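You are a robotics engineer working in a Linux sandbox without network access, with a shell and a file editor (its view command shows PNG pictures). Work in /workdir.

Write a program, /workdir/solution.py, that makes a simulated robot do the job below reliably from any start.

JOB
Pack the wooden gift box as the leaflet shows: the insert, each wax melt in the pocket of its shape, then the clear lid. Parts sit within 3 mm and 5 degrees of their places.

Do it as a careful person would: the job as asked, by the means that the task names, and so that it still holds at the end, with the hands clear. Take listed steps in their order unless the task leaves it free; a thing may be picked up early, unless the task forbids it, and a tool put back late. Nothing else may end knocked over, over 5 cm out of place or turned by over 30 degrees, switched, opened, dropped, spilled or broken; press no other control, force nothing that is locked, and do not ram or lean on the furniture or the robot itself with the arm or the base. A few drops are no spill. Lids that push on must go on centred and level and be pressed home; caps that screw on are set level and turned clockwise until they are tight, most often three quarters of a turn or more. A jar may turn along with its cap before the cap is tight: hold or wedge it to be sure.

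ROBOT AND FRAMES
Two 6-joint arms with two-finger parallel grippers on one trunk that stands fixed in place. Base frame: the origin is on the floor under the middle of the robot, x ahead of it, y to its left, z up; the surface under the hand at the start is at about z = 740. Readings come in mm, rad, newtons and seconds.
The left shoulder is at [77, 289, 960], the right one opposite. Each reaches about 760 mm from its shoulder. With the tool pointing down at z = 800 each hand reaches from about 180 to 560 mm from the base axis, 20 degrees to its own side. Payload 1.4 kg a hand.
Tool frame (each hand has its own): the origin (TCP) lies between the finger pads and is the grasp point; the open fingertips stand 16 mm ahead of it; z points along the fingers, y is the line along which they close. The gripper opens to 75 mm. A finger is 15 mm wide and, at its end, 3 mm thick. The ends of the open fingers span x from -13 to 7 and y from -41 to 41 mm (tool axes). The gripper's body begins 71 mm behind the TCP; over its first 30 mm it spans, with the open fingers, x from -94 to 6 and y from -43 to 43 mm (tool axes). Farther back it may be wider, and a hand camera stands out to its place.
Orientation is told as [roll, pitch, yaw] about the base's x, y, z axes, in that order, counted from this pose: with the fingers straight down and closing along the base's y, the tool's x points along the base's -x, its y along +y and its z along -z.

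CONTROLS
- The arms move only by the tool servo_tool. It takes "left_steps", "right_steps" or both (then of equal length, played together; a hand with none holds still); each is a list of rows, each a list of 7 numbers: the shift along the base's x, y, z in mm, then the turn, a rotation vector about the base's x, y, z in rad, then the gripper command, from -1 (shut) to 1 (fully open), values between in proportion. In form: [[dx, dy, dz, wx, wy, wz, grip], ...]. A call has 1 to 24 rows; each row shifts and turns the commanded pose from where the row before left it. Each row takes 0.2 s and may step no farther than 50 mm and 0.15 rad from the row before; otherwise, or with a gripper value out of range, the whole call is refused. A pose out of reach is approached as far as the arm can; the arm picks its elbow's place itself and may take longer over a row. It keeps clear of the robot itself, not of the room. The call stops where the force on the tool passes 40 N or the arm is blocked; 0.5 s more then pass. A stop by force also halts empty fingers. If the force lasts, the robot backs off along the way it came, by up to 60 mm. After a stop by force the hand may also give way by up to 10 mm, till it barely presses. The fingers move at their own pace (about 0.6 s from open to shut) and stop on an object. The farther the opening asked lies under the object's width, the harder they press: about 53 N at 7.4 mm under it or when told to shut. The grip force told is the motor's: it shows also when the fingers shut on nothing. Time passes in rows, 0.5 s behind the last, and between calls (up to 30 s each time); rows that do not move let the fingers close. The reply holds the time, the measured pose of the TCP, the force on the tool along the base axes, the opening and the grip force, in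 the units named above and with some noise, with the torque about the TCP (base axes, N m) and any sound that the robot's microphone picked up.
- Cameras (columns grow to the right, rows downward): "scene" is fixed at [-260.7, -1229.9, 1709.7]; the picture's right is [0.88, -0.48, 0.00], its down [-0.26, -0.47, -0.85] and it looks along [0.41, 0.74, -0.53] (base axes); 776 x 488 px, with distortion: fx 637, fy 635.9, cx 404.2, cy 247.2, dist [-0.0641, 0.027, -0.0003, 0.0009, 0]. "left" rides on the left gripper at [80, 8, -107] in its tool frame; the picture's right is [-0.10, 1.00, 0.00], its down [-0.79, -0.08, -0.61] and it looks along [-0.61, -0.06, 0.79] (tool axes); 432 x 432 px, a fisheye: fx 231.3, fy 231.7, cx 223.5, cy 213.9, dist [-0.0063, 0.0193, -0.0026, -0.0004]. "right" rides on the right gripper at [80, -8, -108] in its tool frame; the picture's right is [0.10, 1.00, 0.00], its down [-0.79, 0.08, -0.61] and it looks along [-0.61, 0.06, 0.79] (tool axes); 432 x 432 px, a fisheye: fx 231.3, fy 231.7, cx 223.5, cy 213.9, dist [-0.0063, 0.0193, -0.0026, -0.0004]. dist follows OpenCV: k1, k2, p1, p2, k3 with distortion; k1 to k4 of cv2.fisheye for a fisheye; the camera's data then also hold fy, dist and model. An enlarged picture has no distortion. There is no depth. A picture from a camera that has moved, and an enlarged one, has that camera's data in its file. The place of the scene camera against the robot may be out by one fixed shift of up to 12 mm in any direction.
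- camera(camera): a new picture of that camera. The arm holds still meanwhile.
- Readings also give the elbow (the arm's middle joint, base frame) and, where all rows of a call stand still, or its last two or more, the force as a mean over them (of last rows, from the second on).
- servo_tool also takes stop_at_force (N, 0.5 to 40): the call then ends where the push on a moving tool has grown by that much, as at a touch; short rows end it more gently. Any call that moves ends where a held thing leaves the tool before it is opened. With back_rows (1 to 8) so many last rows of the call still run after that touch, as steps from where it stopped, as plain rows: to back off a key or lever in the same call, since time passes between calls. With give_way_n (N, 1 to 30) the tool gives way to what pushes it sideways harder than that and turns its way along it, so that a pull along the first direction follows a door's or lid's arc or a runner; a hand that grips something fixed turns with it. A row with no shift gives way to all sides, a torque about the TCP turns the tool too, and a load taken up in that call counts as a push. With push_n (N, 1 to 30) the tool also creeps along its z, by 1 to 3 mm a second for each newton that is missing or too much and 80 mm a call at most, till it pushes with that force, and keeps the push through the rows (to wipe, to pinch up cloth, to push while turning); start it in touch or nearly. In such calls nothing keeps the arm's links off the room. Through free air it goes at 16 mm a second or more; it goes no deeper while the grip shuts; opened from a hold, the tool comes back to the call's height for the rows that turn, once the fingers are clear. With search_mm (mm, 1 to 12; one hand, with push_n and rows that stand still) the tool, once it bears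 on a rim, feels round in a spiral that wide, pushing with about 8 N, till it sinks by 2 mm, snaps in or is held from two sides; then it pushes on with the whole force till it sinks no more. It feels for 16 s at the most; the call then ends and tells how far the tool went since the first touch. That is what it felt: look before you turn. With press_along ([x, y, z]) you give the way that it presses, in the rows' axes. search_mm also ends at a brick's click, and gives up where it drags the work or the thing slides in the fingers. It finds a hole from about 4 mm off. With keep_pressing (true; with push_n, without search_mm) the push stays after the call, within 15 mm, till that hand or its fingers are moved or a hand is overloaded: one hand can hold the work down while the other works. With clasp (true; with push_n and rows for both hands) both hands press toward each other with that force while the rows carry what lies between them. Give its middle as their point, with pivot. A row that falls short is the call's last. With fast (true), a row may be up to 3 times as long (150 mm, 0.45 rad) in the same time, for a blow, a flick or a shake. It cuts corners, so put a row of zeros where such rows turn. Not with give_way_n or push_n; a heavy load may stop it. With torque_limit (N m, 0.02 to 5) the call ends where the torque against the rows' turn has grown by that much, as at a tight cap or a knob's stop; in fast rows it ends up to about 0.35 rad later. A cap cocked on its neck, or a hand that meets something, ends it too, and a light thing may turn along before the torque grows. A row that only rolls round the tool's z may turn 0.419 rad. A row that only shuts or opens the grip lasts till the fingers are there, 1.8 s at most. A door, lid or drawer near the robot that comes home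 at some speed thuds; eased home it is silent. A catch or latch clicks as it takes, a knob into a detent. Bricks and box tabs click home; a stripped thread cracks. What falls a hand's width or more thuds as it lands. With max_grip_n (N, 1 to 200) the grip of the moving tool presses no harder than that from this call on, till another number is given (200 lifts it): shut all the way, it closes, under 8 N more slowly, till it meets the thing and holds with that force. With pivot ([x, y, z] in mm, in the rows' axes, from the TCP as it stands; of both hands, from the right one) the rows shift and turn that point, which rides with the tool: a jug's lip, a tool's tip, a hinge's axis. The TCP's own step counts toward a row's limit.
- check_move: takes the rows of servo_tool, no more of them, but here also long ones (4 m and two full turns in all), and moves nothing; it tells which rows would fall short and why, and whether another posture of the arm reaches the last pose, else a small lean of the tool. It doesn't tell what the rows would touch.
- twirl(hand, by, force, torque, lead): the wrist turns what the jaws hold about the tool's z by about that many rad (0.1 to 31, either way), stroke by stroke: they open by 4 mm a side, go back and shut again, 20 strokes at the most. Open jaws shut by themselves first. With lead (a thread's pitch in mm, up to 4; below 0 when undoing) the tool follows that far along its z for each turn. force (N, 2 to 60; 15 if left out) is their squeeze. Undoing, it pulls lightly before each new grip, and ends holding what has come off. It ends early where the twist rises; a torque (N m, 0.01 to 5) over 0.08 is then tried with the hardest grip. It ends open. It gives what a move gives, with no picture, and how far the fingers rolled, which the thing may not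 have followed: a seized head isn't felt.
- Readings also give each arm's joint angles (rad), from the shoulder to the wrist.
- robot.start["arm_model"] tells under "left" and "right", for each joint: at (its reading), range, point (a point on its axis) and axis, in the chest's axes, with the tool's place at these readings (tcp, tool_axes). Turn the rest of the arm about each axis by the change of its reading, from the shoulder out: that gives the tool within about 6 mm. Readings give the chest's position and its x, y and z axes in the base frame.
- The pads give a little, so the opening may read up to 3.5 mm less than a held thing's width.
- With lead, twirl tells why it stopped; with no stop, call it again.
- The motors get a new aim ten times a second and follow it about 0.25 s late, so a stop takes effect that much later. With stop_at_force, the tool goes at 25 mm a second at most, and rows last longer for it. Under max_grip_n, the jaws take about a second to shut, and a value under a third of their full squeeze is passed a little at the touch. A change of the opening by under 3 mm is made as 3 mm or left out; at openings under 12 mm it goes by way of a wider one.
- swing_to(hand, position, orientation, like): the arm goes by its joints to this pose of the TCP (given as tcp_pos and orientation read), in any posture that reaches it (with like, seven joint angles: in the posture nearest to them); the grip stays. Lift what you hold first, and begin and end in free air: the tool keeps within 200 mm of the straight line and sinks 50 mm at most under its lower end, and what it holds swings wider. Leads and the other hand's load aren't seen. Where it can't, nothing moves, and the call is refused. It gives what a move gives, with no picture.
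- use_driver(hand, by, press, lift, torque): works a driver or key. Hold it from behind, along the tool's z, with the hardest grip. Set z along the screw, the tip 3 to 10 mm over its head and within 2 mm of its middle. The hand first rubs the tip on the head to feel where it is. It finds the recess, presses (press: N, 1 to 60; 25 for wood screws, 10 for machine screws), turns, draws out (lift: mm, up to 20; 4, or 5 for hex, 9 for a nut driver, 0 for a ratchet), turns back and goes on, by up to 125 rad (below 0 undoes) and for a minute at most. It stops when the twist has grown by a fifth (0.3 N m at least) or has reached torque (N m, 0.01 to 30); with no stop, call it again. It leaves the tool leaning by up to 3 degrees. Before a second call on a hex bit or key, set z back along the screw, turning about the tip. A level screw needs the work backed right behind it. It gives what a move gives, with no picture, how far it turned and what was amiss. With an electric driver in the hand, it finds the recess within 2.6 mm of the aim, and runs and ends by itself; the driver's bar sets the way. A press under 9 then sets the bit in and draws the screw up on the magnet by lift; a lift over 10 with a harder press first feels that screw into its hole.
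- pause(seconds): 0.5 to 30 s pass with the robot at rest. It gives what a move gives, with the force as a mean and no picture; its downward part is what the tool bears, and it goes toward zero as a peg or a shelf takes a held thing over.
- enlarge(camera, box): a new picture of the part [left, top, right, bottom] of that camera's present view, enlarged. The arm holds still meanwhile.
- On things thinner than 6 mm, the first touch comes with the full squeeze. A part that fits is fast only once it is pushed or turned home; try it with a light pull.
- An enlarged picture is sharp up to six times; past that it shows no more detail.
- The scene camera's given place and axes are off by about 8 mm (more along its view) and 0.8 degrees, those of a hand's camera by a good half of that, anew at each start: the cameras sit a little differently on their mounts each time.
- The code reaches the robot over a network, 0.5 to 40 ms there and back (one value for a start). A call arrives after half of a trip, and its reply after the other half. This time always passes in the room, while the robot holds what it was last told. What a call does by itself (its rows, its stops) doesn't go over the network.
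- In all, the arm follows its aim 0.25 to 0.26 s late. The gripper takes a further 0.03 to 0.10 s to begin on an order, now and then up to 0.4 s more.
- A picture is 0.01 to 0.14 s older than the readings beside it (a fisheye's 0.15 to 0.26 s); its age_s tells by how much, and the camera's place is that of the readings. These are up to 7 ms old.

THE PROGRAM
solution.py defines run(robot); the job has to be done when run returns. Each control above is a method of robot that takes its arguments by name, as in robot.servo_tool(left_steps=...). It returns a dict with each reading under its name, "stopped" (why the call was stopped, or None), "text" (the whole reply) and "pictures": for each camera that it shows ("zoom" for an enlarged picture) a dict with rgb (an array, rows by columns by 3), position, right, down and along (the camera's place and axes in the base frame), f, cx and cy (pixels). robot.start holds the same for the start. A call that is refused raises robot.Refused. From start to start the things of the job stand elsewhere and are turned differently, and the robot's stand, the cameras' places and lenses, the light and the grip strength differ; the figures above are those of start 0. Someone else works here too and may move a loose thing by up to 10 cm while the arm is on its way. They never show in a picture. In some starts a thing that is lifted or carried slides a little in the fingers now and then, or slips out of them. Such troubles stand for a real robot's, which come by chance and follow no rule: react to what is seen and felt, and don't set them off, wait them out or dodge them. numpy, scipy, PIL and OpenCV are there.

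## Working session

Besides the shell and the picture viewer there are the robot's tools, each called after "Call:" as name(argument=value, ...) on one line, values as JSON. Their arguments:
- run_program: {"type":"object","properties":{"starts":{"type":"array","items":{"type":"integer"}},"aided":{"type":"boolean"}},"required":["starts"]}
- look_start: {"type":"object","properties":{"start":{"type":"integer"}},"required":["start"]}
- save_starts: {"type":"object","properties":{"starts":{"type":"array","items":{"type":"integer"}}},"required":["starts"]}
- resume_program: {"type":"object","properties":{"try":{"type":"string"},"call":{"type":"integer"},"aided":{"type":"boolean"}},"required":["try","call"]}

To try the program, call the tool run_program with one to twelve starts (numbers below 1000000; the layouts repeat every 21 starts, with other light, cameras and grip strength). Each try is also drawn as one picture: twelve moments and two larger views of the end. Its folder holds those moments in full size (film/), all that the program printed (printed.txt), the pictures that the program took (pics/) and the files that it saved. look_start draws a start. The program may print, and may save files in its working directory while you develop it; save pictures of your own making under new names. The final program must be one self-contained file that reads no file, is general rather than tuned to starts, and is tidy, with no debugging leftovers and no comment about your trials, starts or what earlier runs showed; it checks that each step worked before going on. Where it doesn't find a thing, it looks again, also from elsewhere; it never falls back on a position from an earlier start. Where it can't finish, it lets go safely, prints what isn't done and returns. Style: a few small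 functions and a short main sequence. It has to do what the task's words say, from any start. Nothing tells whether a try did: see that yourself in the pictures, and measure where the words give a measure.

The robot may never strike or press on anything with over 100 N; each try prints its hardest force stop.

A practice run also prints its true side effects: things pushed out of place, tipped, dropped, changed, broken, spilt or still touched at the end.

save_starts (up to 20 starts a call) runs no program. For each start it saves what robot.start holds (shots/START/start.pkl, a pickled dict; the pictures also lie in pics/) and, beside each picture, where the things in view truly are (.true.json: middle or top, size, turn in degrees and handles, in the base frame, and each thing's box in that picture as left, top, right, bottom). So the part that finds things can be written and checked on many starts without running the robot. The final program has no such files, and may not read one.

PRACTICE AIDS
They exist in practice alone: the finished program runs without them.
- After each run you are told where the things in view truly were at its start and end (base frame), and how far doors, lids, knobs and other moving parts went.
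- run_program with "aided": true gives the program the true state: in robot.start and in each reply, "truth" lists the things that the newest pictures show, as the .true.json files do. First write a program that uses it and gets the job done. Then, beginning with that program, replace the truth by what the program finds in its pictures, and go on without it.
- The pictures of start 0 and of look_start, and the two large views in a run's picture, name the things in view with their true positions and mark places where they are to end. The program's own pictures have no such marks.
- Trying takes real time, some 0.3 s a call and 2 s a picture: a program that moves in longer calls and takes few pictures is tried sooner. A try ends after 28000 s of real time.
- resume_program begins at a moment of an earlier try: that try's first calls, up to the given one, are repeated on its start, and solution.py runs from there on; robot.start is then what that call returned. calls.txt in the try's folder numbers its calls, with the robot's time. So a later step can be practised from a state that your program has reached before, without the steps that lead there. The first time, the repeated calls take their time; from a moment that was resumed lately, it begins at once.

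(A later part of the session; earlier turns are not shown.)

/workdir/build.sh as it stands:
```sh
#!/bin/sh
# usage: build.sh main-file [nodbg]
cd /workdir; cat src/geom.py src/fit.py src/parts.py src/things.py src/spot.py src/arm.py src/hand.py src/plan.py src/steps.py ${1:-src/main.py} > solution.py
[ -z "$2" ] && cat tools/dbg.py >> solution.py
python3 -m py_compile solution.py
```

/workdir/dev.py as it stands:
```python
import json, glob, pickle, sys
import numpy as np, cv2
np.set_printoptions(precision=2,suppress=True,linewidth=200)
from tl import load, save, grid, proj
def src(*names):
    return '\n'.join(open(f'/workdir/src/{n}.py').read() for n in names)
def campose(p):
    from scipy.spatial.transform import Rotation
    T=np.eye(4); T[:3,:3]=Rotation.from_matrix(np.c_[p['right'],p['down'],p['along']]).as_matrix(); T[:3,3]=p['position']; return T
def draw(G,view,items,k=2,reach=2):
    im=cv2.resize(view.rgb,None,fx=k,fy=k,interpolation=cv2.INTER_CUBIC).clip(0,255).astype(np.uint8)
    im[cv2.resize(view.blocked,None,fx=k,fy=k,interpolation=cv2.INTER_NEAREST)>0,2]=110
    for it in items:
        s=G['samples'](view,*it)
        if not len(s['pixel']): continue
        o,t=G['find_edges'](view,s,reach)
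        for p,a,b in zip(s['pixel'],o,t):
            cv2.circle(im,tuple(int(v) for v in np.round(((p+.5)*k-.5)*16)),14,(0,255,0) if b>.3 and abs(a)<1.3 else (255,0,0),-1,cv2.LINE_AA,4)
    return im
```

```bash
cd /workdir && cat src/fit.py; cat tools/drop.py; cat tools/dbg.py | head -80
```

```text
# ---------------------------------------------------------------- edge models and fitting them to a picture


class Model:
    """The edges of a part. A row holds both ends, both faces' normals, the rounding and a colour step."""

    def __init__(self):
        self.edges, self.walls, self.tops = np.zeros((0, 17)), np.zeros((0, 6)), []

    def add(self, a, b, first, second, rounding=0, step=(0, 0, 0), crease=0):
        """Step: the colour change on entering the first face. Crease: the weight where both faces show, below 0 if concave."""
        parts = [np.broadcast_to(v, (len(a), k)) for v, k in zip((a, b, first, second, rounding, step, crease), (3, 3, 3, 3, 1, 3, 1))]
        self.edges = np.r_[self.edges, np.concatenate(parts, 1)]

    def ring(self, outline, z, first, second, **rest):
        """Level edges; the faces are given by their slope, 0 facing up, 90 outward and -90 inward."""
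        n = at_height(outward(outline), 0)
        faces = [n * np.sin(s) + [0, 0, np.cos(s)] for s in np.radians([first, second])]
        a = at_height(outline, z)
        self.add(a, np.roll(a, -1, 0), *faces, **rest)

    def line(self, points, out, step, rounding=0, weight=1):
        """A border that always shows. Without a way out it is one side of a wire."""
        points = np.array(points, float)
        self.add(points[:-1], points[1:], out, 0, rounding, step, weight)

    def wall(self, outline, low, high):
        self.walls = np.r_[self.walls, np.c_[outline, np.roll(outline, -1, 0), np.tile([low, high], (len(outline), 1))]]

    def block(self, outline, low, high, rounding, step, crease=1, foot=True):
        core, n = grown(outline, -rounding), at_height(outward(outline), 0)
        self.ring(core, high - rounding, 0, 90, rounding=rounding, step=step, crease=crease)
        if foot:
            self.ring(core, low + rounding, 90, 180, rounding=rounding, step=step)
        convex = np.cross(np.roll(n, 1, 0), n)[:, 2] > 0
        self.add(at_height(core, low + 2)[convex], at_height(core, high - 2)[convex], n[convex], np.roll(n, 1, 0)[convex], rounding, step)
        self.wall(core, low + rounding, high - rounding)
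        self.tops.append((core, high - rounding))

    def joined(self, other, T, shown=True):
        """This model together with another that stands level at pose T. If that isn't shown, it only hides edges."""
        model, flat = Model(), lambda points: points @ T[:2, :2].T + T[:2, 3]
        edges = other.edges[:None if shown else 0].copy()
        for k in (0, 3, 6, 9):
            edges[:, k:k + 3] = edges[:, k:k + 3] @ T[:3, :3].T + T[:3, 3] * (k < 6)
        walls = np.c_[flat(other.walls[:, :2]), flat(other.walls[:, 2:4]), other.walls[:, 4:] + T[2, 3]]
        model.edges, model.walls = np.r_[self.edges, edges], np.r_[self.walls, walls]
        model.tops = self.tops + [(flat(outline), z + T[2, 3]) for outline, z in other.tops]
        return model

    def covers(self, points, eye, own=False):
        """Whether a top face lies between each point and the eye. The model's own points may lie in a pocket of that face."""
        hidden = np.zeros(len(points), bool)
        for outline, z in self.tops:
            share = (z - points[:, 2:]) / (eye[2] - points[:, 2:])
            behind = (np.abs(share[:, 0] - 0.5) < 0.5) & encloses(outline, (points + share * (eye - points))[:, :2])
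            hidden |= behind & ~(own & encloses(outline, points[:, :2]))
        return hidden

    def hides(self, points, eye):
        """Whether a wall stands between each point and the eye."""
        if not len(self.walls):
            return np.zeros(len(points), bool)
        ray = eye - points
        side, off = self.walls[:, 2:4] - self.walls[:, :2], self.walls[:, :2] - points[:, None, :2]
        det = ray[:, :1] * side[:, 1] - ray[:, 1:2] * side[:, 0] + 1e-9
        along = (off[..., 0] * side[:, 1] - off[..., 1] * side[:, 0]) / det
        across = (off[..., 0] * ray[:, 1:2] - off[..., 1] * ray[:, :1]) / det
        z = points[:, 2:] + along * ray[:, 2:]
        far = along * np.linalg.norm(ray, axis=1)[:, None] > 0.7
        return (far & (along < 1) & (across >= 0) & (across <= 1) & (z > self.walls[:, 4]) & (z < self.walls[:, 5])).any(1)

    def outline_at(self, index, share, eye):
        """Points of the edges as the eye sees them, the way out of the first face, and their weights."""
        e = self.edges[index]
        point, run = e[:, :3] + share[:, None] * (e[:, 3:6] - e[:, :3]), unit(e[:, 3:6] - e[:, :3])
        sight, first, second = unit(eye - point), e[:, 6:9], e[:, 9:12]
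        a, b = (first * sight).sum(1), (second * sight).sum(1)
        both = (a > 0) & (b > 0)
        out = unit(np.cross(run, sight))
        hint = np.where(both[:, None], (second - first) * np.where(e[:, 16:] < 0, -1, 1), first + second)
        out[(out * hint).sum(1) < 0] *= -1
        point = point + e[:, 12:13] * np.where(both[:, None], unit(first + second), out)
        weight = np.where(both, np.abs(e[:, 16]) * (np.minimum(a, b) > 0.1), (e[:, 16] >= 0) * (np.maximum(a, b) > 0))
        return point, out, np.where(second.any(1), weight, e[:, 16])


class View:
    """An undistorted picture with the pose of its camera."""

    def __init__(self, picture, camera):
        self.rgb = picture["rgb"].astype(np.float32)
        self.f, self.centre = picture["f"], np.array([picture["cx"], picture["cy"]])
        self.camera, self.size = camera, np.array(self.rgb.shape[1::-1])
        self.blocked = cv2.morphologyEx((self.rgb.max(2) < 10).astype(np.uint8), cv2.MORPH_OPEN, np.ones((11, 11), np.uint8))
        self.blurred = {}

    def pixels(self, points):
        p = apply(inv(self.camera), points)
        return self.f * p[..., :2] / np.maximum(p[..., 2:], 1) + self.centre

    def scale(self, T):
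        """Pixels to a mm at this pose."""
        return self.f / np.linalg.norm(T[:3, 3] - self.camera[:3, 3])

    def rays(self, pixels):
        p = (np.atleast_2d(pixels) - self.centre) / self.f
        return unit(at_height(p, 1)) @ self.camera[:3, :3].T

    def colours(self, pixels, blur=0.7):
        if blur not in self.blurred:
            self.blurred[blur] = cv2.GaussianBlur(self.rgb, (0, 0), blur)
        pixels = pixels.astype(np.float32)
        return cv2.remap(self.blurred[blur], pixels[..., 0], pixels[..., 1], cv2.INTER_LINEAR, borderMode=cv2.BORDER_REPLICATE)

    def shows(self, pixels, margin=4):
        x, y = np.clip(np.round(pixels), 0, self.size - 1).astype(int).T
        return ((pixels > margin) & (pixels < self.size - margin)).all(1) & (self.blocked[y, x] == 0)


def samples(view, model, T, others=(), spacing=5):
    """Visible points along the model's edges: where they lie, their pixels and normals, and what to expect there."""
    e, eye = model.edges, apply(inv(T), view.camera[:3, 3])
    ends = np.clip([view.pixels(apply(T, e[:, k:k + 3])) for k in (0, 3)], -3000, 3000)
    count = np.round(np.linalg.norm(ends[1] - ends[0], axis=1) / spacing).astype(int).clip(1, 200)
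    index = np.repeat(np.arange(len(e)), count)
    share = (np.arange(len(index)) - np.repeat(np.cumsum(count) - count, count) + 0.5) / count[index]
    point, out, weight = model.outline_at(index, share, eye)
    world = apply(T, point)
    pixel = view.pixels(world)
    keep = (weight > 0) & view.shows(pixel) & (apply(inv(view.camera), world)[:, 2] > 20)
    keep[keep] = ~(model.hides(point[keep], eye) | model.covers(point[keep], eye, True))
    for other, U in others:
        ray = apply(inv(U), world[keep]), apply(inv(U), view.camera[:3, 3])
        keep[keep] = ~(other.hides(*ray) | other.covers(*ray))
    index, share, point, out, weight, pixel = (v[keep] for v in (index, share, point, out, weight, pixel))
    worth = weight * 25 / (9 + np.bincount(index, minlength=1)[index])  # the errors along one edge aren't independent
    normal = unit(view.pixels(apply(T, point + 0.1 * unit(e[index, 3:6] - e[index, :3]))) - pixel) @ [[0, -1], [1, 0]]
    normal *= np.sign(((view.pixels(apply(T, point + 0.1 * out)) - pixel) * normal).sum(1))[:, None]
    return dict(index=index, share=share, point=point, pixel=pixel, normal=normal, weight=worth, sure=weight, step=unit(e[index, 13:16]))


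def response(change, step):
    """The strength of a colour change across an edge; nothing where it goes against the expected step."""
    size, agree = np.linalg.norm(change, axis=-1), -(change * step).sum(-1)
    return np.where(np.abs(step).sum(-1) > 0, np.minimum(size, 2 * agree).clip(0), size)


def find_edges(view, s, reach):
    """For each sample, how far off the picture's edge lies (pixels) and how much that can be trusted."""
    blur, stride = (0.7, 0.5) if reach < 8 else (1.2, 1) if reach < 16 else (2.5, 2)
    t = np.arange(-np.ceil(reach) - 3 * stride, np.ceil(reach) + 3.1 * stride, stride)
    line = s["pixel"][:, None] + t[:, None] * s["normal"][:, None]
    along = (s["normal"] @ [[0, -1], [1, 0]])[:, None]
    profile = sum(view.colours(line + k * along, blur) for k in (-1.5, 0, 1.5)) / 3
    strength = response(np.gradient(profile, t, axis=1), s["step"][:, None])
    mid = strength[:, 1:-1]
    peak = (mid >= strength[:, :-2]) & (mid > strength[:, 2:])
    best = (peak * np.sqrt(mid) * np.exp(-(t[1:-1] / reach) ** 2)).argmax(1)
    row = np.arange(len(best))
    a, b, c = (strength[row, best + k] for k in range(3))
    offset = t[best + 1] + (t[1] - t[0]) * np.clip(0.5 * (a - c) / (a - 2 * b + c - 1e-6), -1, 1)
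    contrast = b * max(1, blur) / (profile.mean((1, 2)) + 30)
    return offset, peak[row, best] * np.clip(contrast / 0.03 - 0.3, 0, 1)


def fit(view, model, T, centre, doubt, others, first):
    """Refine the pose T, which is expected at centre with this covariance, seeking edges first pixels wide and then ever closer.

    Gives the share of edges found, the pose and its covariance."""
    prior, last = inv(doubt), max(2, view.scale(T) / 3)
    for reach in [*np.geomspace(first, last, int(np.log(first / last) * 2.6) + 2), last]:
        s = samples(view, model, T, others)
        if len(s["point"]) < 12:
            return 0, T, doubt
        offset, trust = find_edges(view, s, reach)
        aim = s["pixel"] + offset[:, None] * s["normal"]
        for _ in range(4):
            C = inv(view.camera) @ T
            p = apply(C, s["point"])
            miss = ((aim - view.pixels(apply(T, s["point"]))) * s["normal"]).sum(1)
            slope = np.c_[s["normal"], -(s["normal"] * p[:, :2]).sum(1) / p[:, 2]] * view.f / p[:, 2:] @ C[:3, :3]
            J = np.c_[np.cross(s["point"], slope), slope]
            w = s["weight"] * trust / (1 + (3 * miss / reach) ** 2) ** 2 / reach ** 2
            left = inv(J.T * w @ J + prior)
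            move = left @ (J.T * w @ miss - prior @ twist(inv(centre) @ T))
            T = T @ pose(move[3:], move[:3])
    return np.average((trust > 0.3) & (np.abs(miss) < 0.65 * last), weights=s["weight"] * s["sure"]), T, left


def spread(degrees, mm):
    return np.diag(np.r_[np.radians(degrees), mm] ** 2)


def slide(view, model, poses, off, others=()):
    """The poses, each slid in its own plane by up to off mm to where it matches best; the best of them first."""
    scale = view.scale(poses[0])
    blur = max(1.5, round(off * scale / 20))
    view.colours(np.zeros((1, 1, 2)), blur)
    image = view.blurred[blur]
    level = (image.mean(2, keepdims=True) + 30) / blur
    dy, dx = (g / level * (view.blocked == 0)[..., None] for g in np.gradient(image, axis=(0, 1)))
    span = np.linspace(-off, off, 2 * int(off * scale / blur / 1.2) + 1)
    moves = at_height(np.stack(np.meshgrid(span, span), -1).reshape(-1, 2), 0)
    ranked = []
    for T in poses:
        s = samples(view, model, T, others, 9)
        s = {k: v[::len(v) // 250 + 1] for k, v in s.items()}
        if len(s["point"]) < 12:
            continue
        pixels = view.pixels(apply(T, s["point"]) + (moves @ T[:3, :3].T)[:, None])
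        x, y = np.clip(np.round(pixels), 0, view.size - 1).astype(int).transpose(2, 0, 1)
        change = dx[y, x] * s["normal"][:, :1] + dy[y, x] * s["normal"][:, 1:]
        score = np.minimum(response(change, s["step"]), 0.12) @ s["weight"] / s["weight"].sum()
        ranked.append((score.max(), T @ shift(*moves[score.argmax()])))
    return [T for _, T in sorted(ranked, key=lambda entry: -entry[0])]


def locate(view, model, poses, off, others, prior):
    """The best fit at the first pose or near any of them; prior gives the centre and covariance for a fit that begins at a pose."""
    def best(starts, first):
        return max((fit(view, model, T, *prior(T), others, first) for T in starts), key=lambda result: result[0])

    first = max(8, 2.5 * view.scale(poses[0]))
    result = best([poses[0], *slide(view, model, poses, off, others)[:3 if off > 6 else 1]], first)
    if 0.4 < result[0] < 0.85:
        result = max(result, best([result[1] @ shift(*step) for step in regular(5, 1.4)], first / 2), key=lambda result: result[0])
    return result

# ---- drop harness: every part is let fall once on its way
DROP = dict(done=set(), hand=None, rng=None)
_travel, _send = Job.travel, Hand.send
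def travel(job, hand, goal):
    if DROP['rng'] is None: DROP['rng'] = np.random.default_rng(int(abs(job.hands[0].lens['f']) * 1000) % 100000)
    load = job.held_by(hand)
    if load and load[0].name not in DROP['done']: DROP.update(hand=hand, part=load[0])
    try: _travel(job, hand, goal)
    finally: DROP['hand'] = None
def send(hand, poses, **o):
    if DROP['hand'] is hand and len(poses) > 9:
        DROP['done'].add(DROP['part'].name); DROP['hand'] = None
        k = int(DROP['rng'].uniform(0.1, 0.95) * len(poses)); grips = [-1] * k + [(hand.gap + 10) / 37.5 - 1] * 3
        rows = []
        for goal, g in zip([*poses, *poses[-1:] * 3], grips):
            step, hand.aim = np.r_[goal[:3, 3] - hand.aim[:3, 3], rotvec(goal @ inv(hand.aim))], goal
            count = int(max(np.linalg.norm(step[:3]) / 49, np.linalg.norm(step[3:]) / 0.148)) + 1
            rows += [[*(step / count).tolist(), float(g)]] * count
        for j in range(len(rows) % 24 - 24, len(rows), 24):
            if rows[max(j, 0):j + 24]:
                r = hand.robot.servo_tool(**{hand.side + '_steps': rows[max(j, 0):j + 24]}); hand.note(r)
                if r['stopped']: hand.aim = hand.reading(r); raise Stopped(r['stopped'])
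        raise Stopped('DROPPED %s %d/%d' % (DROP['part'].name, k, len(poses)))
    _send(hand, poses, **o)
Job.travel, Hand.send = travel, send


# ================================================================ dev harness (not part of the final program)
import pickle, time, traceback
np.set_printoptions(precision=1, suppress=True, linewidth=200)
LOG = open('log.txt', 'w'); REC = []; STATE = dict(n=0, truth=[], t=0)
def log(*a): LOG.write(' '.join(map(str, a)) + '\n'); LOG.flush()
class Spy:
    def __init__(s, robot): s.r = robot; s.start = robot.start; s.Refused = robot.Refused
    def __getattr__(s, name):
        def call(**k):
            r = getattr(s.r, name)(**k); STATE['n'] += 1; STATE['z'] = STATE.get('z', -1) + (name == 'enlarge')
            if r.get('truth'): STATE['truth'] = r['truth']
            STATE['t'] = r.get('time_s', STATE['t']); STATE['last'] = r
            if r.get('stopped'): log('   !!STOP', r['stopped'])
            for line in str(r.get('text', '')).split('\n'):
                if any(w in line.lower() for w in ('sound', 'thud', 'click', 'hear', 'short', 'keeps clear')): log('   !!', line[:200])
            return r
        return call
def truth_of(name):
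    key = {'box': 'gift box', 'insert': 'insert', 'lid': 'ribboned lid'}.get(name, name + ' wax')
    for t in STATE['truth']:
        if key in t['name']: return t
def tstr(name):
    t = truth_of(name)
    return '' if not t else 'true %s z%s yaw %s tilt %s' % (t['centre'][:2], t['foot_top_z'][0], t['yaw'], t['tilt'])
def pstr(T): return '%s yaw %.1f tilt %.1f' % (T[:3, 3], yaw_of(T), tilt_of(T))
_fit = fit
def fit(view, model, T, *a, **k):
    r = _fit(view, model, T, *a, **k); STATE.setdefault('found', []).append(r[0]); STATE['fit'] = r; return r
def hook(cls, name, before=None, after=None):
    f = getattr(cls, name)
    def g(*a, **k):
        if before: before(*a, **k)
        r = f(*a, **k)
        if after: after(r, *a, **k)
        return r
    setattr(cls, name, g)
def m0(job, hand, view, thing, *a, **k):
    STATE['found'] = []
    REC.append(dict(n=STATE['n'], pic=STATE['pic'], riders=[(o.name, o.local) for o in job.held_by(thing)], name=thing.name, camera=view.camera.copy(), prior=thing.pose.copy(), hand=hand.pose, gap=hand.gap, side=hand.side, args=(a, k),
                    motors=hand.motors.copy(), play=hand.play.copy(), offsets=hand.offsets.copy(), doubt=hand.doubt.copy(), mount=hand.mount, held=thing.holder is hand,
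                    others=[(o.name, o.pose) for o in job.others(thing)], truth=STATE['truth']))
def m1(r, job, hand, view, thing, *a, **k):
    REC[-1].update(ok=r, pose=thing.pose.copy(), found=STATE['found'], after=view.camera.copy())
    log('  #%d %s %s %s f%d' % (STATE['n'], thing.name, 'ok' if r else 'FAIL', '%.2f(%d)' % (max(STATE['found']), len(STATE['found'])), view.f), pstr(thing.pose), tstr(thing.name))
hook(Job, 'measure', m0, m1)
hook(Job, 'sight', None, lambda r, *a, **k: log('  misfit %.1f %.1f %.1f' % r, apply(inv(a[2].goal()), a[2].pose[:3, 3]), np.degrees(rotvec(inv(a[2].goal()) @ a[2].pose))))
for nm in ('pick', 'put_in', 'put_down', 'leave', 'inspect', 'shove', 'recover', 'lay_flat', 'put_aside'):
    if hasattr(Job, nm): hook(Job, nm, lambda *a, nm=nm, **k: log('%s #%d t%.0f' % (nm.upper(), STATE['n'], STATE['t']), *[getattr(x, 'name', getattr(x, 'side', '')) for x in a[1:]]))
hook(Hand, 'settle', lambda h, *a, **k: STATE.update(n0=STATE['n']), lambda r, h, goal, *a, **k: log('  settle x%d' % (STATE['n'] - STATE['n0']), (h.pose - goal)[:3, 3], '%.1fdeg' % angle(inv(goal) @ h.pose), 'F', np.array(STATE['last'][h.side + '_wrist_force'])))
hook(Hand, 'shut', None, lambda r, h, *a: log('  shut gap', h.gap, STATE['last'][h.side + '_gripper_force']))
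hook(Hand, 'find_fingers', None, lambda r, h: log('fingers', h.side, '%.2f' % STATE['fit'][0], (h.mount @ inv(inv(h.reading(h.robot.start)) @ camera_pose(h.lens)))[:3, 3]))
def sw0(h, change, down, **k): STATE['q0'] = h.links.copy()
def sw1(r, h, change, down, **k): log('    swoop', np.round(1000 * (change + np.zeros(6))).astype(int), '%.1f' % down, 'did', np.round(1000 * (h.links - STATE['q0'])).astype(int), 'off %.1f' % STATE.get('off', 0))
hook(Hand, 'swoop', sw0, sw1)
hook(Hand, 'correction', None, lambda r, *a: STATE.update(off=r[1]))
hook(Job, 'travel', None, lambda r, job, h, goal: log('  travel', h.side[0], (h.pose - goal)[:3, 3], 'stretch %.0f' % h.joints(goal)[1]))
hook(Job, 'shove', lambda job, tip, gap, leans, by: log('  by', by))
_plan = plan
def plan(hands, part, *a, **k):
    r = _plan(hands, part, *a, **k); G = part.pose @ r[1][0]; hd = lambda G: np.degrees(np.arctan2(-G[0, 1], G[1, 1]))
    log(' plan %s width %.0f lean %.0f head %.0f>%.0f' % (r[0].side, r[1][1], np.degrees(np.arccos(-G[2, 2].clip(-1, 1))), hd(G), hd(r[2] @ r[1][0])), '' if r[3] else 'via ' + pstr(r[2])); return r
_print = print
def print(*a): log('PRINT #%d' % STATE['n'], *a); _print(*a)
hook(Job, 'survey', None, lambda r, job, hand: log('SURVEY #%d lost' % STATE['n'], [t.name for t in job.things if t.lost], hand.side, hand.offsets * 1000))
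def v1(v, h, p):
    STATE['pic'] = dict(png=cv2.imencode('.png', p['rgb'])[1].tobytes(), f=p['f'], cx=p['cx'], cy=p['cy'])
    REC.append(dict(n=STATE['n'], pic=STATE['pic'], name='zoom', camera=v.camera, gap=h.gap, mount=h.mount, hand=h.pose, truth=STATE['truth']))
hook(Hand, 'view', None, v1)
_run = run
def run(robot):
    t0 = time.process_time()
    try: _run(Spy(robot))
    except Exception: log(traceback.format_exc()); print(traceback.format_exc()[-600:])
    log('END calls %d sim %.0f cpu %.0f' % (STATE['n'], STATE['t'], time.process_time() - t0))
    pickle.dump(REC, open('rec.pkl', 'wb'))
```

```bash
cd /workdir && (timeout 550 python3 tools/mock.py 1 0 5 9 16 2>&1 | tail -20 | cut -c1-220)
```

```text
0 193 SSS insR21 staR27 hexR33 heaR45 triR12 squR18 droL27 shove-20 lidL9 v lidR33
5 185 SS shove-40 insR48 staR45 hexL45 heaL42 triR33 squL36 droL30 shove-90 lidL33 shove129 {hit lid}
9 156 SSSS insR18 staR15 hexR21 heaL9 triR3 squR12 droL0 lidL9
16 197 SS insR0 v insL18 staL33 hexL30 heaL0 v heaL30 triL21 squL18 droL12 shove-30 lidL30 shove29
```

```bash
cd /workdir && ./build.sh && cat tools/drop.py >> solution.py && python3 -m py_compile solution.py && cp -r src /tmp/src_033
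```

```text
(no output)
```

Call:
run_program(starts=[43,45,51,52], aided=true)

```text
start 43: the program ran to its end; ended at 1781 s after 1114 calls; force stops 0; side effects: none; picture: runs/033_start43/film.png
truly, at the start (base frame, mm): cream box insert middle [515.0, -271.0, 754.0], turned -2.0 degrees; pink heart wax melt middle [311.0, 11.0, 751.0], turned -24.0 degrees; orange hexagon wax melt middle [343.0, 131.0, 751.0], turned 179.0 degrees; yellow star wax melt middle [388.0, 18.0, 751.0], turned 54.0 degrees; blue drop wax melt middle [372.0, -93.0, 751.0], turned 18.0 degrees; green square wax melt middle [366.0, -290.0, 751.0], turned 154.0 degrees; purple triangle wax melt middle [362.0, -212.0, 751.0], turned 86.0 degrees; clear ribboned lid middle [498.0, 144.0, 767.0], turned -5.0 degrees; mould funnel middle [373.0, 315.0, 754.0], turned -80.0 degrees; wooden gift box middle [518.0, -75.0, 749.0], turned -90.0 degrees; pink mould half middle [478.0, 320.0, 786.0], turned -70.0 degrees; yellow mould band middle [343.0, 415.0, 746.0], turned -99.0 degrees
truly, at the end (base frame, mm): cream box insert middle [517.0, -77.0, 760.0], turned -90.0 degrees; pink heart wax melt middle [311.0, 11.0, 751.0], turned -24.0 degrees; orange hexagon wax melt middle [487.0, 43.0, 757.0], turned 180.0 degrees; yellow star wax melt middle [550.0, -137.0, 761.0], turned 163.0 degrees; blue drop wax melt middle [372.0, -93.0, 751.0], turned 18.0 degrees; green square wax melt middle [366.0, -290.0, 751.0], turned 154.0 degrees; purple triangle wax melt middle [362.0, -212.0, 751.0], turned 86.0 degrees; clear ribboned lid middle [539.0, 127.0, 767.0], turned 0.0 degrees; yellow mould band middle [343.0, 415.0, 746.0], turned -99.0 degrees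; mould funnel middle [373.0, 315.0, 754.0], turned -80.0 degrees; red mould band middle [343.0, 515.0, 746.0], turned -85.0 degrees; pink mould half middle [478.0, 320.0, 786.0], turned -70.0 degrees; steel mould foot middle [458.0, 465.0, 757.0], turned -90.0 degrees; blue mould band middle [373.0, 615.0, 746.0], turned -78.0 degrees; pink mould half middle [478.0, 605.0, 786.0], turned 75.0 degrees; pin stand middle [463.0, 700.0, 767.0], turned -90.0 degrees
DROPPED insert 20/41
DROPPED star 11/17
DROPPED hexagon 9/17
the fingers don't get round the hexagon
the hexagon isn't where it was
the hexagon or its place can't be found
the hexagon or its place can't be found
the hexagon or its place can't be found
the hexagon or its place can't be found
the hexagon or its place can't be found
the hexagon or its place can't be found
the hexagon or its place can't be found
the hexagon or its place can't be found
the hexagon or its place can't be found
the hexagon or its place can't be found
not done: hexagon
not done: heart
not done: triangle
not done: square
not done: drop
not done: lid

start 45: the program ran to its end; ended at 1078 s after 658 calls; force stops 0; side effects: none; picture: runs/033_start45/film.png
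truly, at the start (base frame, mm): cream box insert middle [521.0, -258.0, 754.0], turned -1.0 degrees; pink heart wax melt middle [287.0, -280.0, 751.0], turned 157.0 degrees; orange hexagon wax melt middle [392.0, -7.0, 751.0], turned -56.0 degrees; yellow star wax melt middle [328.0, -54.0, 751.0], turned -91.0 degrees; blue drop wax melt middle [392.0, 98.0, 751.0], turned -126.0 degrees; green square wax melt middle [385.0, -233.0, 751.0], turned 76.0 degrees; purple triangle wax melt middle [364.0, -132.0, 751.0], turned -96.0 degrees; clear ribboned lid middle [508.0, 224.0, 767.0], turned 1.0 degrees; mould funnel middle [373.0, 365.0, 754.0], turned -80.0 degrees; wooden gift box middle [518.0, -25.0, 749.0], turned -90.0 degrees; pink mould half middle [478.0, 370.0, 786.0], turned -70.0 degrees; yellow mould band middle [343.0, 465.0, 746.0], turned -99.0 degrees
truly, at the end (base frame, mm): cream box insert middle [514.0, -26.0, 760.0], turned -90.0 degrees; pink heart wax melt middle [545.0, 37.0, 761.0], turned -91.0 degrees; orange hexagon wax melt middle [545.0, -26.0, 761.0], turned -91.0 degrees; yellow star wax melt middle [547.0, -89.0, 761.0], turned -161.0 degrees; blue drop wax melt middle [484.0, 36.0, 761.0], turned -90.0 degrees; green square wax melt middle [482.0, -26.0, 761.0], turned 88.0 degrees; purple triangle wax melt middle [485.0, -88.0, 761.0], turned -90.0 degrees; clear ribboned lid middle [515.0, -25.0, 773.0], turned -90.0 degrees; mould funnel middle [373.0, 365.0, 754.0], turned -80.0 degrees; yellow mould band middle [343.0, 465.0, 746.0], turned -99.0 degrees; pink mould half middle [478.0, 370.0, 786.0], turned -70.0 degrees; red mould band middle [343.0, 565.0, 746.0], turned -85.0 degrees; steel mould foot middle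 [458.0, 515.0, 757.0], turned -90.0 degrees; blue mould band middle [373.0, 665.0, 746.0], turned -78.0 degrees; pink mould half middle [478.0, 655.0, 786.0], turned 75.0 degrees; pin stand middle [463.0, 750.0, 767.0], turned -90.0 degrees
DROPPED insert 24/50
DROPPED star 10/15
DROPPED hexagon 6/11
DROPPED heart 8/43
DROPPED triangle 8/11
DROPPED square 4/14
DROPPED drop 2/12
DROPPED lid 15/32

start 51: the program ran to its end; ended at 1459 s after 939 calls; force stops 0; side effects: none; picture: runs/033_start51/film.png
truly, at the start (base frame, mm): cream box insert middle [364.0, -195.0, 754.0], turned -2.0 degrees; pink heart wax melt middle [291.0, -87.0, 751.0], turned 72.0 degrees; orange hexagon wax melt middle [246.0, 166.0, 751.0], turned 11.0 degrees; yellow star wax melt middle [330.0, 102.0, 751.0], turned -6.0 degrees; blue drop wax melt middle [302.0, -27.0, 751.0], turned 97.0 degrees; green square wax melt middle [236.0, 29.0, 751.0], turned 180.0 degrees; purple triangle wax melt middle [234.0, 98.0, 751.0], turned 142.0 degrees; clear ribboned lid middle [423.0, 260.0, 767.0], turned 15.0 degrees; wooden gift box middle [468.0, 25.0, 749.0], turned -90.0 degrees; pink mould half middle [428.0, 420.0, 786.0], turned -70.0 degrees; mould funnel middle [323.0, 415.0, 754.0], turned -80.0 degrees; yellow mould band middle [293.0, 515.0, 746.0], turned -99.0 degrees; leaflet middle [680.0, 9.0, 873.0], turned -90.0 degrees; steel mould foot middle [408.0, 565.0, 757.0], turned -90.0 degrees
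truly, at the end (base frame, mm): cream box insert middle [465.0, 21.0, 760.0], turned -90.0 degrees; pink heart wax melt middle [496.0, 83.0, 761.0], turned -90.0 degrees; orange hexagon wax melt middle [496.0, 21.0, 761.0], turned -90.0 degrees; yellow star wax melt middle [494.0, -43.0, 761.0], turned -55.0 degrees; blue drop wax melt middle [434.0, 84.0, 761.0], turned -91.0 degrees; green square wax melt middle [432.0, 20.0, 761.0], turned 89.0 degrees; purple triangle wax melt middle [430.0, -45.0, 761.0], turned 150.0 degrees; clear ribboned lid middle [466.0, 22.0, 773.0], turned -90.0 degrees; mould funnel middle [323.0, 415.0, 754.0], turned -80.0 degrees; pink mould half middle [428.0, 420.0, 786.0], turned -70.0 degrees; yellow mould band middle [293.0, 515.0, 746.0], turned -99.0 degrees; steel mould foot middle [408.0, 565.0, 757.0], turned -90.0 degrees; red mould band middle [293.0, 615.0, 746.0], turned -85.0 degrees; blue mould band middle [323.0, 715.0, 746.0], turned -78.0 degrees; pink mould half middle [428.0, 705.0, 786.0], turned 75.0 degrees; leaflet middle [682.0, 565.0, 873.0], turned -90.0 degrees
DROPPED insert 21/44
stopped in row 7 (right hand): the held thing left the tool; the commanded pose is now the measured one
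DROPPED star 9/14
DROPPED hexagon 8/16
DROPPED heart 8/47
DROPPED triangle 12/17
DROPPED square 7/26
the square isn't where it was
DROPPED drop 10/42
the lid isn't where it was
DROPPED lid 5/11
stopped in row 6 (left hand): the held thing left the tool; the commanded pose is now the measured one

start 52: the program ran to its end; ended at 2092 s after 1277 calls; force stops 0; side effects: none; picture: runs/033_start52/film.png
truly, at the start (base frame, mm): cream box insert middle [517.0, -240.0, 754.0], turned 7.0 degrees; pink heart wax melt middle [353.0, -196.0, 751.0], turned -100.0 degrees; orange hexagon wax melt middle [349.0, 251.0, 751.0], turned 29.0 degrees; yellow star wax melt middle [397.0, -81.0, 751.0], turned 119.0 degrees; blue drop wax melt middle [301.0, -305.0, 751.0], turned 23.0 degrees; green square wax melt middle [306.0, -34.0, 751.0], turned 83.0 degrees; purple triangle wax melt middle [310.0, 185.0, 751.0], turned 33.0 degrees; clear ribboned lid middle [504.0, 180.0, 767.0], turned 5.0 degrees; wooden gift box middle [518.0, -25.0, 749.0], turned -90.0 degrees; mould funnel middle [373.0, 365.0, 754.0], turned -80.0 degrees; pink mould half middle [478.0, 370.0, 786.0], turned -70.0 degrees; yellow mould band middle [343.0, 465.0, 746.0], turned -99.0 degrees; leaflet middle [732.0, -25.0, 873.0], turned -90.0 degrees
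truly, at the end (base frame, mm): cream box insert middle [517.0, -25.0, 760.0], turned -91.0 degrees; pink heart wax melt middle [353.0, -196.0, 751.0], turned -100.0 degrees; orange hexagon wax melt middle [540.0, 92.0, 765.0], turned 5.0 degrees; yellow star wax melt middle [545.0, -89.0, 761.0], turned -56.0 degrees; blue drop wax melt middle [301.0, -305.0, 751.0], turned 23.0 degrees; green square wax melt middle [306.0, -34.0, 751.0], turned 83.0 degrees; purple triangle wax melt middle [310.0, 185.0, 751.0], turned 33.0 degrees; clear ribboned lid middle [504.0, 181.0, 767.0], turned 5.0 degrees; mould funnel middle [373.0, 365.0, 754.0], turned -80.0 degrees; yellow mould band middle [343.0, 465.0, 746.0], turned -99.0 degrees; pink mould half middle [478.0, 370.0, 786.0], turned -70.0 degrees; red mould band middle [343.0, 565.0, 746.0], turned -85.0 degrees; steel mould foot middle [458.0, 515.0, 757.0], turned -90.0 degrees; blue mould band middle [373.0, 665.0, 746.0], turned -78.0 degrees; pink mould half middle [478.0, 655.0, 786.0], turned 75.0 degrees; pin stand middle [463.0, 750.0, 767.0], turned -90.0 degrees
DROPPED insert 23/48
DROPPED star 7/11
DROPPED hexagon 11/20
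the hexagon or its place can't be found
the hexagon or its place can't be found
the hexagon or its place can't be found
the hexagon or its place can't be found
the hexagon or its place can't be found
the hexagon or its place can't be found
the hexagon or its place can't be found
the hexagon or its place can't be found
the hexagon or its place can't be found
the hexagon or its place can't be found
the hexagon or its place can't be found
the hexagon or its place can't be found
the hexagon or its place can't be found
not done: hexagon
not done: heart
not done: triangle
not done: square
not done: drop
not done: lid
```

```bash
cd /workdir && grep -n "DROPPED hexagon" runs/033_start43/log.txt runs/033_start52/log.txt; for s in 43 52; do n=$(grep -n "DROPPED hexagon" runs/033_start$s/log.txt | cut -d: -f1); echo == $s; sed -n "$n,$((n+48))p" runs/033_start$s/log.txt | grep -v swoop | cut -c1-170; done
```

```text
runs/033_start43/log.txt:195:PRINT #232 DROPPED hexagon 9/17
runs/033_start52/log.txt:198:PRINT #222 DROPPED hexagon 11/20
== 43
PRINT #232 DROPPED hexagon 9/17
RECOVER #232 t338
  travel r [0.4 0.9 0.9] stretch 456
  #238 hexagon ok 0.99(4) f804 [479.6  45.3 754.1] yaw 178.4 tilt 90.9 true [481.0, 59.0] z740.0 yaw 178.0 tilt 90
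SURVEY #238 lost [] right [ 0.   4.3  6.6 -6.5 -4.5  6.8]
LAY_FLAT #238 t348 hexagon
PICK #238 t348 left hexagon  
  travel r [-1.   0.1  4. ] stretch 341
  travel l [ 6.1 -2.9 11.2] stretch 420
  #245 hexagon ok 1.00(4) f851 [480.4  45.6 755.4] yaw 178.7 tilt 89.4 true [481.0, 59.0] z740.0 yaw 178.0 tilt 90
  settle x5 [ 2.8 -0.8  1.9] 0.5deg F [ 5.6 -3.7 -0.7]
  #251 hexagon ok 0.86(2) f1206 [484.4  43.3 756.5] yaw 179.8 tilt 89.5 true [481.0, 59.0] z740.0 yaw 178.0 tilt 90
  settle x5 [ 6.6 -1.7 16.9] 1.9deg F [-8.7  4.2 14.4]
  #257 hexagon ok 0.95(2) f1177 [480.3  43.8 755.8] yaw 175.6 tilt 89.8 true [482.0, 58.0] z740.0 yaw 176.0 tilt 90
  settle x5 [10.4 -5.5 17.5] 2.9deg F [-3.1  0.7 13.5]
  #263 hexagon ok 0.96(2) f1140 [479.9  42.3 755.1] yaw 176.3 tilt 89.6 true [482.0, 57.0] z740.0 yaw 176.0 tilt 90
  settle x5 [16.7 -6.7 17.2] 4.2deg F [ 1.6 -1.5 11.3]
  #269 hexagon ok 0.92(2) f1097 [479.3  40.5 754.2] yaw 177.3 tilt 89.3 true [482.0, 55.0] z740.0 yaw 177.0 tilt 90
  settle x5 [19.  -5.3 18.8] 4.4deg F [ 1.4 -0.6 13.9]
PRINT #274 the fingers don't get round the hexagon
RECOVER #274 t417
LAY_FLAT #275 t419 hexagon
PICK #275 t419 left hexagon  
  travel l [ -6.2   4.2 -12.5] stretch 424
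  #280 hexagon ok 0.92(4) f894 [481.3  41.  758.3] yaw 176.1 tilt 89.8 true [482.0, 55.0] z740.0 yaw 177.0 tilt 90
  settle x4 [ 1.6  0.  -0.2] 0.3deg F [ 6.  -2.2 -0.1]
  #285 hexagon ok 0.89(7) f1243 [478.7  40.6 761.1] yaw 178.5 tilt 88.7 true [483.0, 54.0] z740.0 yaw 177.0 tilt 90
  settle x5 [ 4.8 -0.9 12.1] 1.4deg F [-6.3  1.4 12.7]
  #291 hexagon ok 0.93(2) f1199 [481.1  39.4 756.6] yaw 176.5 tilt 90.1 true [483.0, 54.0] z740.0 yaw 177.0 tilt 90
  settle x5 [ 9.9 -4.6 15.4] 2.1deg F [-3.   2.2 14.7]
  #297 hexagon FAIL 0.37(2) f1173 [481.1  39.4 756.6] yaw 176.5 tilt 90.1 true [484.0, 51.0] z740.0 yaw 178.0 tilt 90
  #298 hexagon ok 0.69(9) f938 [491.4  36.7 748.7] yaw 178.9 tilt 88.5 true [484.0, 51.0] z740.0 yaw 178.0 tilt 90
  settle x5 [ 16.4 -10.1  22. ] 4.3deg F [-1.3 -2.  14.2]
  #304 hexagon FAIL 0.24(2) f1127 [491.4  36.7 748.7] yaw 178.9 tilt 88.5 true [487.0, 43.0] z740.0 yaw 180.0 tilt 90
  #305 hexagon FAIL 0.26(4) f904 [491.4  36.7 748.7] yaw 178.9 tilt 88.5 true [487.0, 43.0] z740.0 yaw 180.0 tilt 90
  #306 hexagon FAIL 0.56(9) f493 [491.4  36.7 748.7] yaw 178.9 tilt 88.5 true [487.0, 43.0] z740.0 yaw 180.0 tilt 90
PRINT #306 the hexagon isn't where it was
RECOVER #306 t462
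  travel l [-6.6  2.4  8.4] stretch 458
  #311 hexagon FAIL 0.30(4) f1106 [492.  36. 740.] yaw 0.0 tilt 0.0 true [487.0, 43.0] z740.0 yaw 180.0 tilt 90
  #312 hexagon FAIL 0.34(4) f813 [ 444. -156.  740.] yaw 0.0 tilt 0.0 true [487.0, 43.0] z740.0 yaw 180.0 tilt 90
  #313 hexagon FAIL 0.31(4) f970 [452.  12. 740.] yaw 0.0 tilt 0.0 true [487.0, 43.0] z740.0 yaw 180.0 tilt 90
SURVEY #313 lost ['hexagon'] left [ -0.    9.4   1.2   3.5 -13.  -11.6]
  travel l [-9.9  2.2 -6.6] stretch 453
  #316 hexagon FAIL 0.26(4) f1227 [488.  28. 740.] yaw 0.0 tilt 0.0 true [487.0, 43.0] z740.0 yaw 180.0 tilt 90
  #317 hexagon FAIL 0.52(9) f1371 [564.  24. 740.] yaw 0.0 tilt 0.0 true [487.0, 43.0] z740.0 yaw 180.0 tilt 90
  #318 hexagon FAIL 0.30(4) f1130 [456.  16. 740.] yaw 0.0 tilt 0.0 true [487.0, 43.0] z740.0 yaw 180.0 tilt 90
SURVEY #318 lost ['hexagon'] left [ -0.    9.4   1.2   3.5 -13.  -11.6]
  travel l [-2.5  0.2 -2.9] stretch 380
== 52
PRINT #222 DROPPED hexagon 11/20
RECOVER #222 t336
  travel l [1.1 0.4 2. ] stretch 361
  travel r [ 1.3  1.7 12.6] stretch 471
  #232 hexagon FAIL 0.41(9) f1071 [544. 100. 740.] yaw 0.0 tilt 0.0 true [540.0, 92.0] z743.0 yaw 5.0 tilt 42
  #233 hexagon FAIL 0.25(4) f649 [452.  64. 740.] yaw 0.0 tilt 0.0 true [540.0, 92.0] z743.0 yaw 5.0 tilt 42
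  #234 hexagon FAIL 0.26(4) f660 [444. -64. 740.] yaw 0.0 tilt 0.0 true [540.0, 92.0] z743.0 yaw 5.0 tilt 42
SURVEY #234 lost ['hexagon'] right [-0.  16.   6.9 45.1 24.1 17.4]
  travel r [-1.4  0.2  4.8] stretch 328
  travel l [-1.5  1.6  7.9] stretch 478
  #242 hexagon FAIL 0.33(4) f1329 [548.  84. 740.] yaw 0.0 tilt 0.0 true [540.0, 92.0] z743.0 yaw 5.0 tilt 42
  #243 hexagon FAIL 0.29(4) f1106 [456.  68. 740.] yaw 0.0 tilt 0.0 true [540.0, 92.0] z743.0 yaw 5.0 tilt 42
SURVEY #243 lost ['hexagon'] left [  -0.     7.    -4.8 -112.9  -11.    -3.3]
  travel l [ 1.5 -0.7  0.2] stretch 403
  #246 hexagon FAIL 0.37(4) f1276 [ 436. -100.  740.] yaw 0.0 tilt 0.0 true [540.0, 92.0] z743.0 yaw 5.0 tilt 42
  #247 hexagon FAIL 0.30(4) f1396 [448.  64. 740.] yaw 0.0 tilt 0.0 true [540.0, 92.0] z743.0 yaw 5.0 tilt 42
  #248 hexagon FAIL 0.14(4) f1350 [436. -12. 740.] yaw 0.0 tilt 0.0 true [540.0, 92.0] z743.0 yaw 5.0 tilt 42
SURVEY #248 lost ['hexagon'] left [  -0.     7.    -4.8 -112.9  -11.    -3.3]
  travel l [5.  1.2 1.7] stretch 361
  travel r [ 1.1 -0.8  8.5] stretch 442
  #255 hexagon FAIL 0.45(9) f1195 [536. 104. 740.] yaw 0.0 tilt 0.0 true [540.0, 92.0] z743.0 yaw 5.0 tilt 42
  #256 hexagon ok 1.00(4) f1443 [ 894.9 -114.6  671.8] yaw 135.8 tilt 59.6 true [540.0, 92.0] z743.0 yaw 5.0 tilt 42
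  #257 hexagon FAIL 0.21(4) f1113 [ 452. -112.  740.] yaw 0.0 tilt 0.0 true [540.0, 92.0] z743.0 yaw 5.0 tilt 42
SURVEY #257 lost ['hexagon'] right [-0.  16.   6.9 45.1 24.1 17.4]
  travel r [-1.3  0.8  5.4] stretch 370
  #260 hexagon FAIL 0.34(4) f1391 [536. 100. 740.] yaw 0.0 tilt 0.0 true [540.0, 92.0] z743.0 yaw 5.0 tilt 42
  #261 hexagon FAIL 0.24(4) f1424 [444. -44. 740.] yaw 0.0 tilt 0.0 true [540.0, 92.0] z743.0 yaw 5.0 tilt 42
  #262 hexagon FAIL 0.18(4) f1416 [444. -12. 740.] yaw 0.0 tilt 0.0 true [540.0, 92.0] z743.0 yaw 5.0 tilt 42
SURVEY #262 lost ['hexagon'] right [-0.  16.   6.9 45.1 24.1 17.4]
  travel r [ 3.4 -2.   3.9] stretch 328
  travel l [1.3 1.7 9.4] stretch 484
  #269 hexagon FAIL 0.45(9) f1046 [544.  84. 740.] yaw 0.0 tilt 0.0 true [540.0, 92.0] z743.0 yaw 5.0 tilt 42
  #270 hexagon FAIL 0.28(4) f836 [460.  68. 740.] yaw 0.0 tilt 0.0 true [540.0, 92.0] z743.0 yaw 5.0 tilt 42
SURVEY #270 lost ['hexagon'] left [  -0.     7.    -4.8 -112.9  -11.    -3.3]
  travel l [-0.9 -0.1 -3.1] stretch 478
  #273 hexagon FAIL 0.31(4) f1172 [540.  80. 740.] yaw 0.0 tilt 0.0 true [540.0, 92.0] z743.0 yaw 5.0 tilt 42
  #274 hexagon FAIL 0.34(4) f1237 [572.  76. 740.] yaw 0.0 tilt 0.0 true [540.0, 92.0] z743.0 yaw 5.0 tilt 42
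  #275 hexagon FAIL 0.30(4) f948 [460.  72. 740.] yaw 0.0 tilt 0.0 true [540.0, 92.0] z743.0 yaw 5.0 tilt 42
SURVEY #275 lost ['hexagon'] left [  -0.     7.    -4.8 -112.9  -11.    -3.3]
  travel l [ 2.3 -0.3  1.9] stretch 382
  #278 hexagon FAIL 0.40(9) f1419 [552.  80. 740.] yaw 0.0 tilt 0.0 true [540.0, 92.0] z743.0 yaw 5.0 tilt 42
  #279 hexagon FAIL 0.16(4) f1257 [436. -48. 740.] yaw 0.0 tilt 0.0 true [540.0, 92.0] z743.0 yaw 5.0 tilt 42
  #280 hexagon FAIL 0.16(4) f1396 [520.  80. 740.] yaw 0.0 tilt 0.0 true [540.0, 92.0] z743.0 yaw 5.0 tilt 42
SURVEY #280 lost ['hexagon'] left [  -0.     7.    -4.8 -112.9  -11.    -3.3]
  travel l [ 7.1 -4.1  9.9] stretch 501
  #284 hexagon FAIL 0.50(9) f1411 [552.  84. 740.] yaw 0.0 tilt 0.0 true [540.0, 92.0] z743.0 yaw 5.0 tilt 42
  #285 hexagon FAIL 0.26(4) f1253 [452.  56. 740.] yaw 0.0 tilt 0.0 true [540.0, 92.0] z743.0 yaw 5.0 tilt 42
  #286 hexagon FAIL 0.27(4) f1222 [ 448. -116.  740.] yaw 0.0 tilt 0.0 true [540.0, 92.0] z743.0 yaw 5.0 tilt 42
SURVEY #286 lost ['hexagon'] left [  -0.     7.    -4.8 -112.9  -11.    -3.3]
```

```bash
cd /workdir && grep -c LAY_FLAT runs/033_*/log.txt; cat multi.py | head -30; cat tools/replay.py | head -40
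```

```text
runs/033_start43/log.txt:2
runs/033_start45/log.txt:2
runs/033_start51/log.txt:1
runs/033_start52/log.txt:1
"""multi.py RUN:n RUN:n ... : recorded fits from several runs, enlarged twice"""
import sys; sys.path.insert(0,'/workdir')
from show import *
M=models(); ims=[]; k=1 if len(sys.argv)>5 else 2
for a in sys.argv[1:]:
    run,n=a.split(':'); R=recs(run); r0=[r for r in R if r['n']==int(n)]; rs=[r for r in r0 if 'pose' in r]
    if not rs: ims.append(cv2.resize(picof(run,r0[0])['rgb'],None,fx=k,fy=k)); continue
    v=viewof(run,rs[-1]); fix=lambda r,T: v.camera@inv(r['after'])@T
    ims.append(draw(globals(),v,[(M[r['name']],fix(r,r['pose']),[(M[o],T) for o,T in r['others']]) for r in rs],k=k))
save('f',grid(ims,min(len(ims),4//k)))
"""replay.py LIMIT RUN... : measure again where the recorded share was under LIMIT"""
import sys,glob,pickle,time,types; sys.path.insert(0,'/workdir')
from dev import *
exec(src('geom','fit','parts','things','spot','arm','hand','plan','steps'))
np.set_printoptions(precision=1,suppress=True,linewidth=200)
START=pickle.load(open('/workdir/shots/0/start.pkl','rb'))
def rebuild(r,A,i):
    job=Job(types.SimpleNamespace(start=START)); h=job.hands[r['side']=='right']
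    h.motors,h.play,h.offsets,h.doubt,h.mount,h.gap=r['motors'],r['play'],r['offsets'],r['doubt'],r['mount'],r['gap']; h.stand=stand(h.offsets)
    N={t.name:t for t in job.things}; t=N[r['name']]
    for o,T in r['others']: N[o].local,N[o].lost=T,False
    t.local,t.lost=r['prior'],False
    for o,U in r['riders']: N[o].holder,N[o].local=t,U
    if 'box' in dict(r['riders']): t.model=insert_model(True)
    t.loose=r.get('loose',r['held'])
    v=h.view(dict(r['pic'],rgb=cv2.imdecode(np.frombuffer(r['pic']['png'],np.uint8),1)))
    return job,h,v,t
_locate=locate; L={}
def locate(*a): L['r']=_locate(*a); return L['r']
def truth(r):
    key={'box':'gift box','insert':'insert','lid':'ribboned lid'}.get(r['name'],r['name']+' wax')
    return ([t for t in r['truth'] if key in t['name']] or [None])[0]
if __name__=='__main__':
  for d in sorted(sum([glob.glob(f'/workdir/runs/{a}*') for a in sys.argv[2:]],[])):
    A=pickle.load(open(d+'/rec.pkl','rb'))
    for i,r in enumerate(A):
        if 'found' not in r or r['name'] not in('box','insert') or r['held'] or max(r['found'])>float(sys.argv[1]) or len(r['args'][0])>1: continue
        t0=truth(r)
        if not t0 or np.hypot(*(np.array(t0['centre'][:2])-r['prior'][:2,3]))>35: continue
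        job,h,v,t=rebuild(r,A,i); c=time.time(); job.measure(h,v,t,*r['args'][0],**r['args'][1]); f,T,_=L['r']
        print(d.split('/')[-1],r['n'],r['name'],r['args'][0],'%.2f > %.2f'%(max(r['found']),f),T[:2,3]-t0['centre'][:2],'yaw %.1f tilt %.1f'%(wrap(yaw_of(T)-t0['yaw'],180),tilt_of(T)),'sig',np.sqrt(np.diag(h.sway(T)[1]))*[57,57,1],'%.1fs'%(time.time()-c))
```

```bash
cd /workdir && python3 multi.py 033_start43:238 033_start43:251 033_start43:257 033_start43:298 033_start43:311 033_start52:232 033_start52:242 033_start52:255
```

```text
(no output)
```

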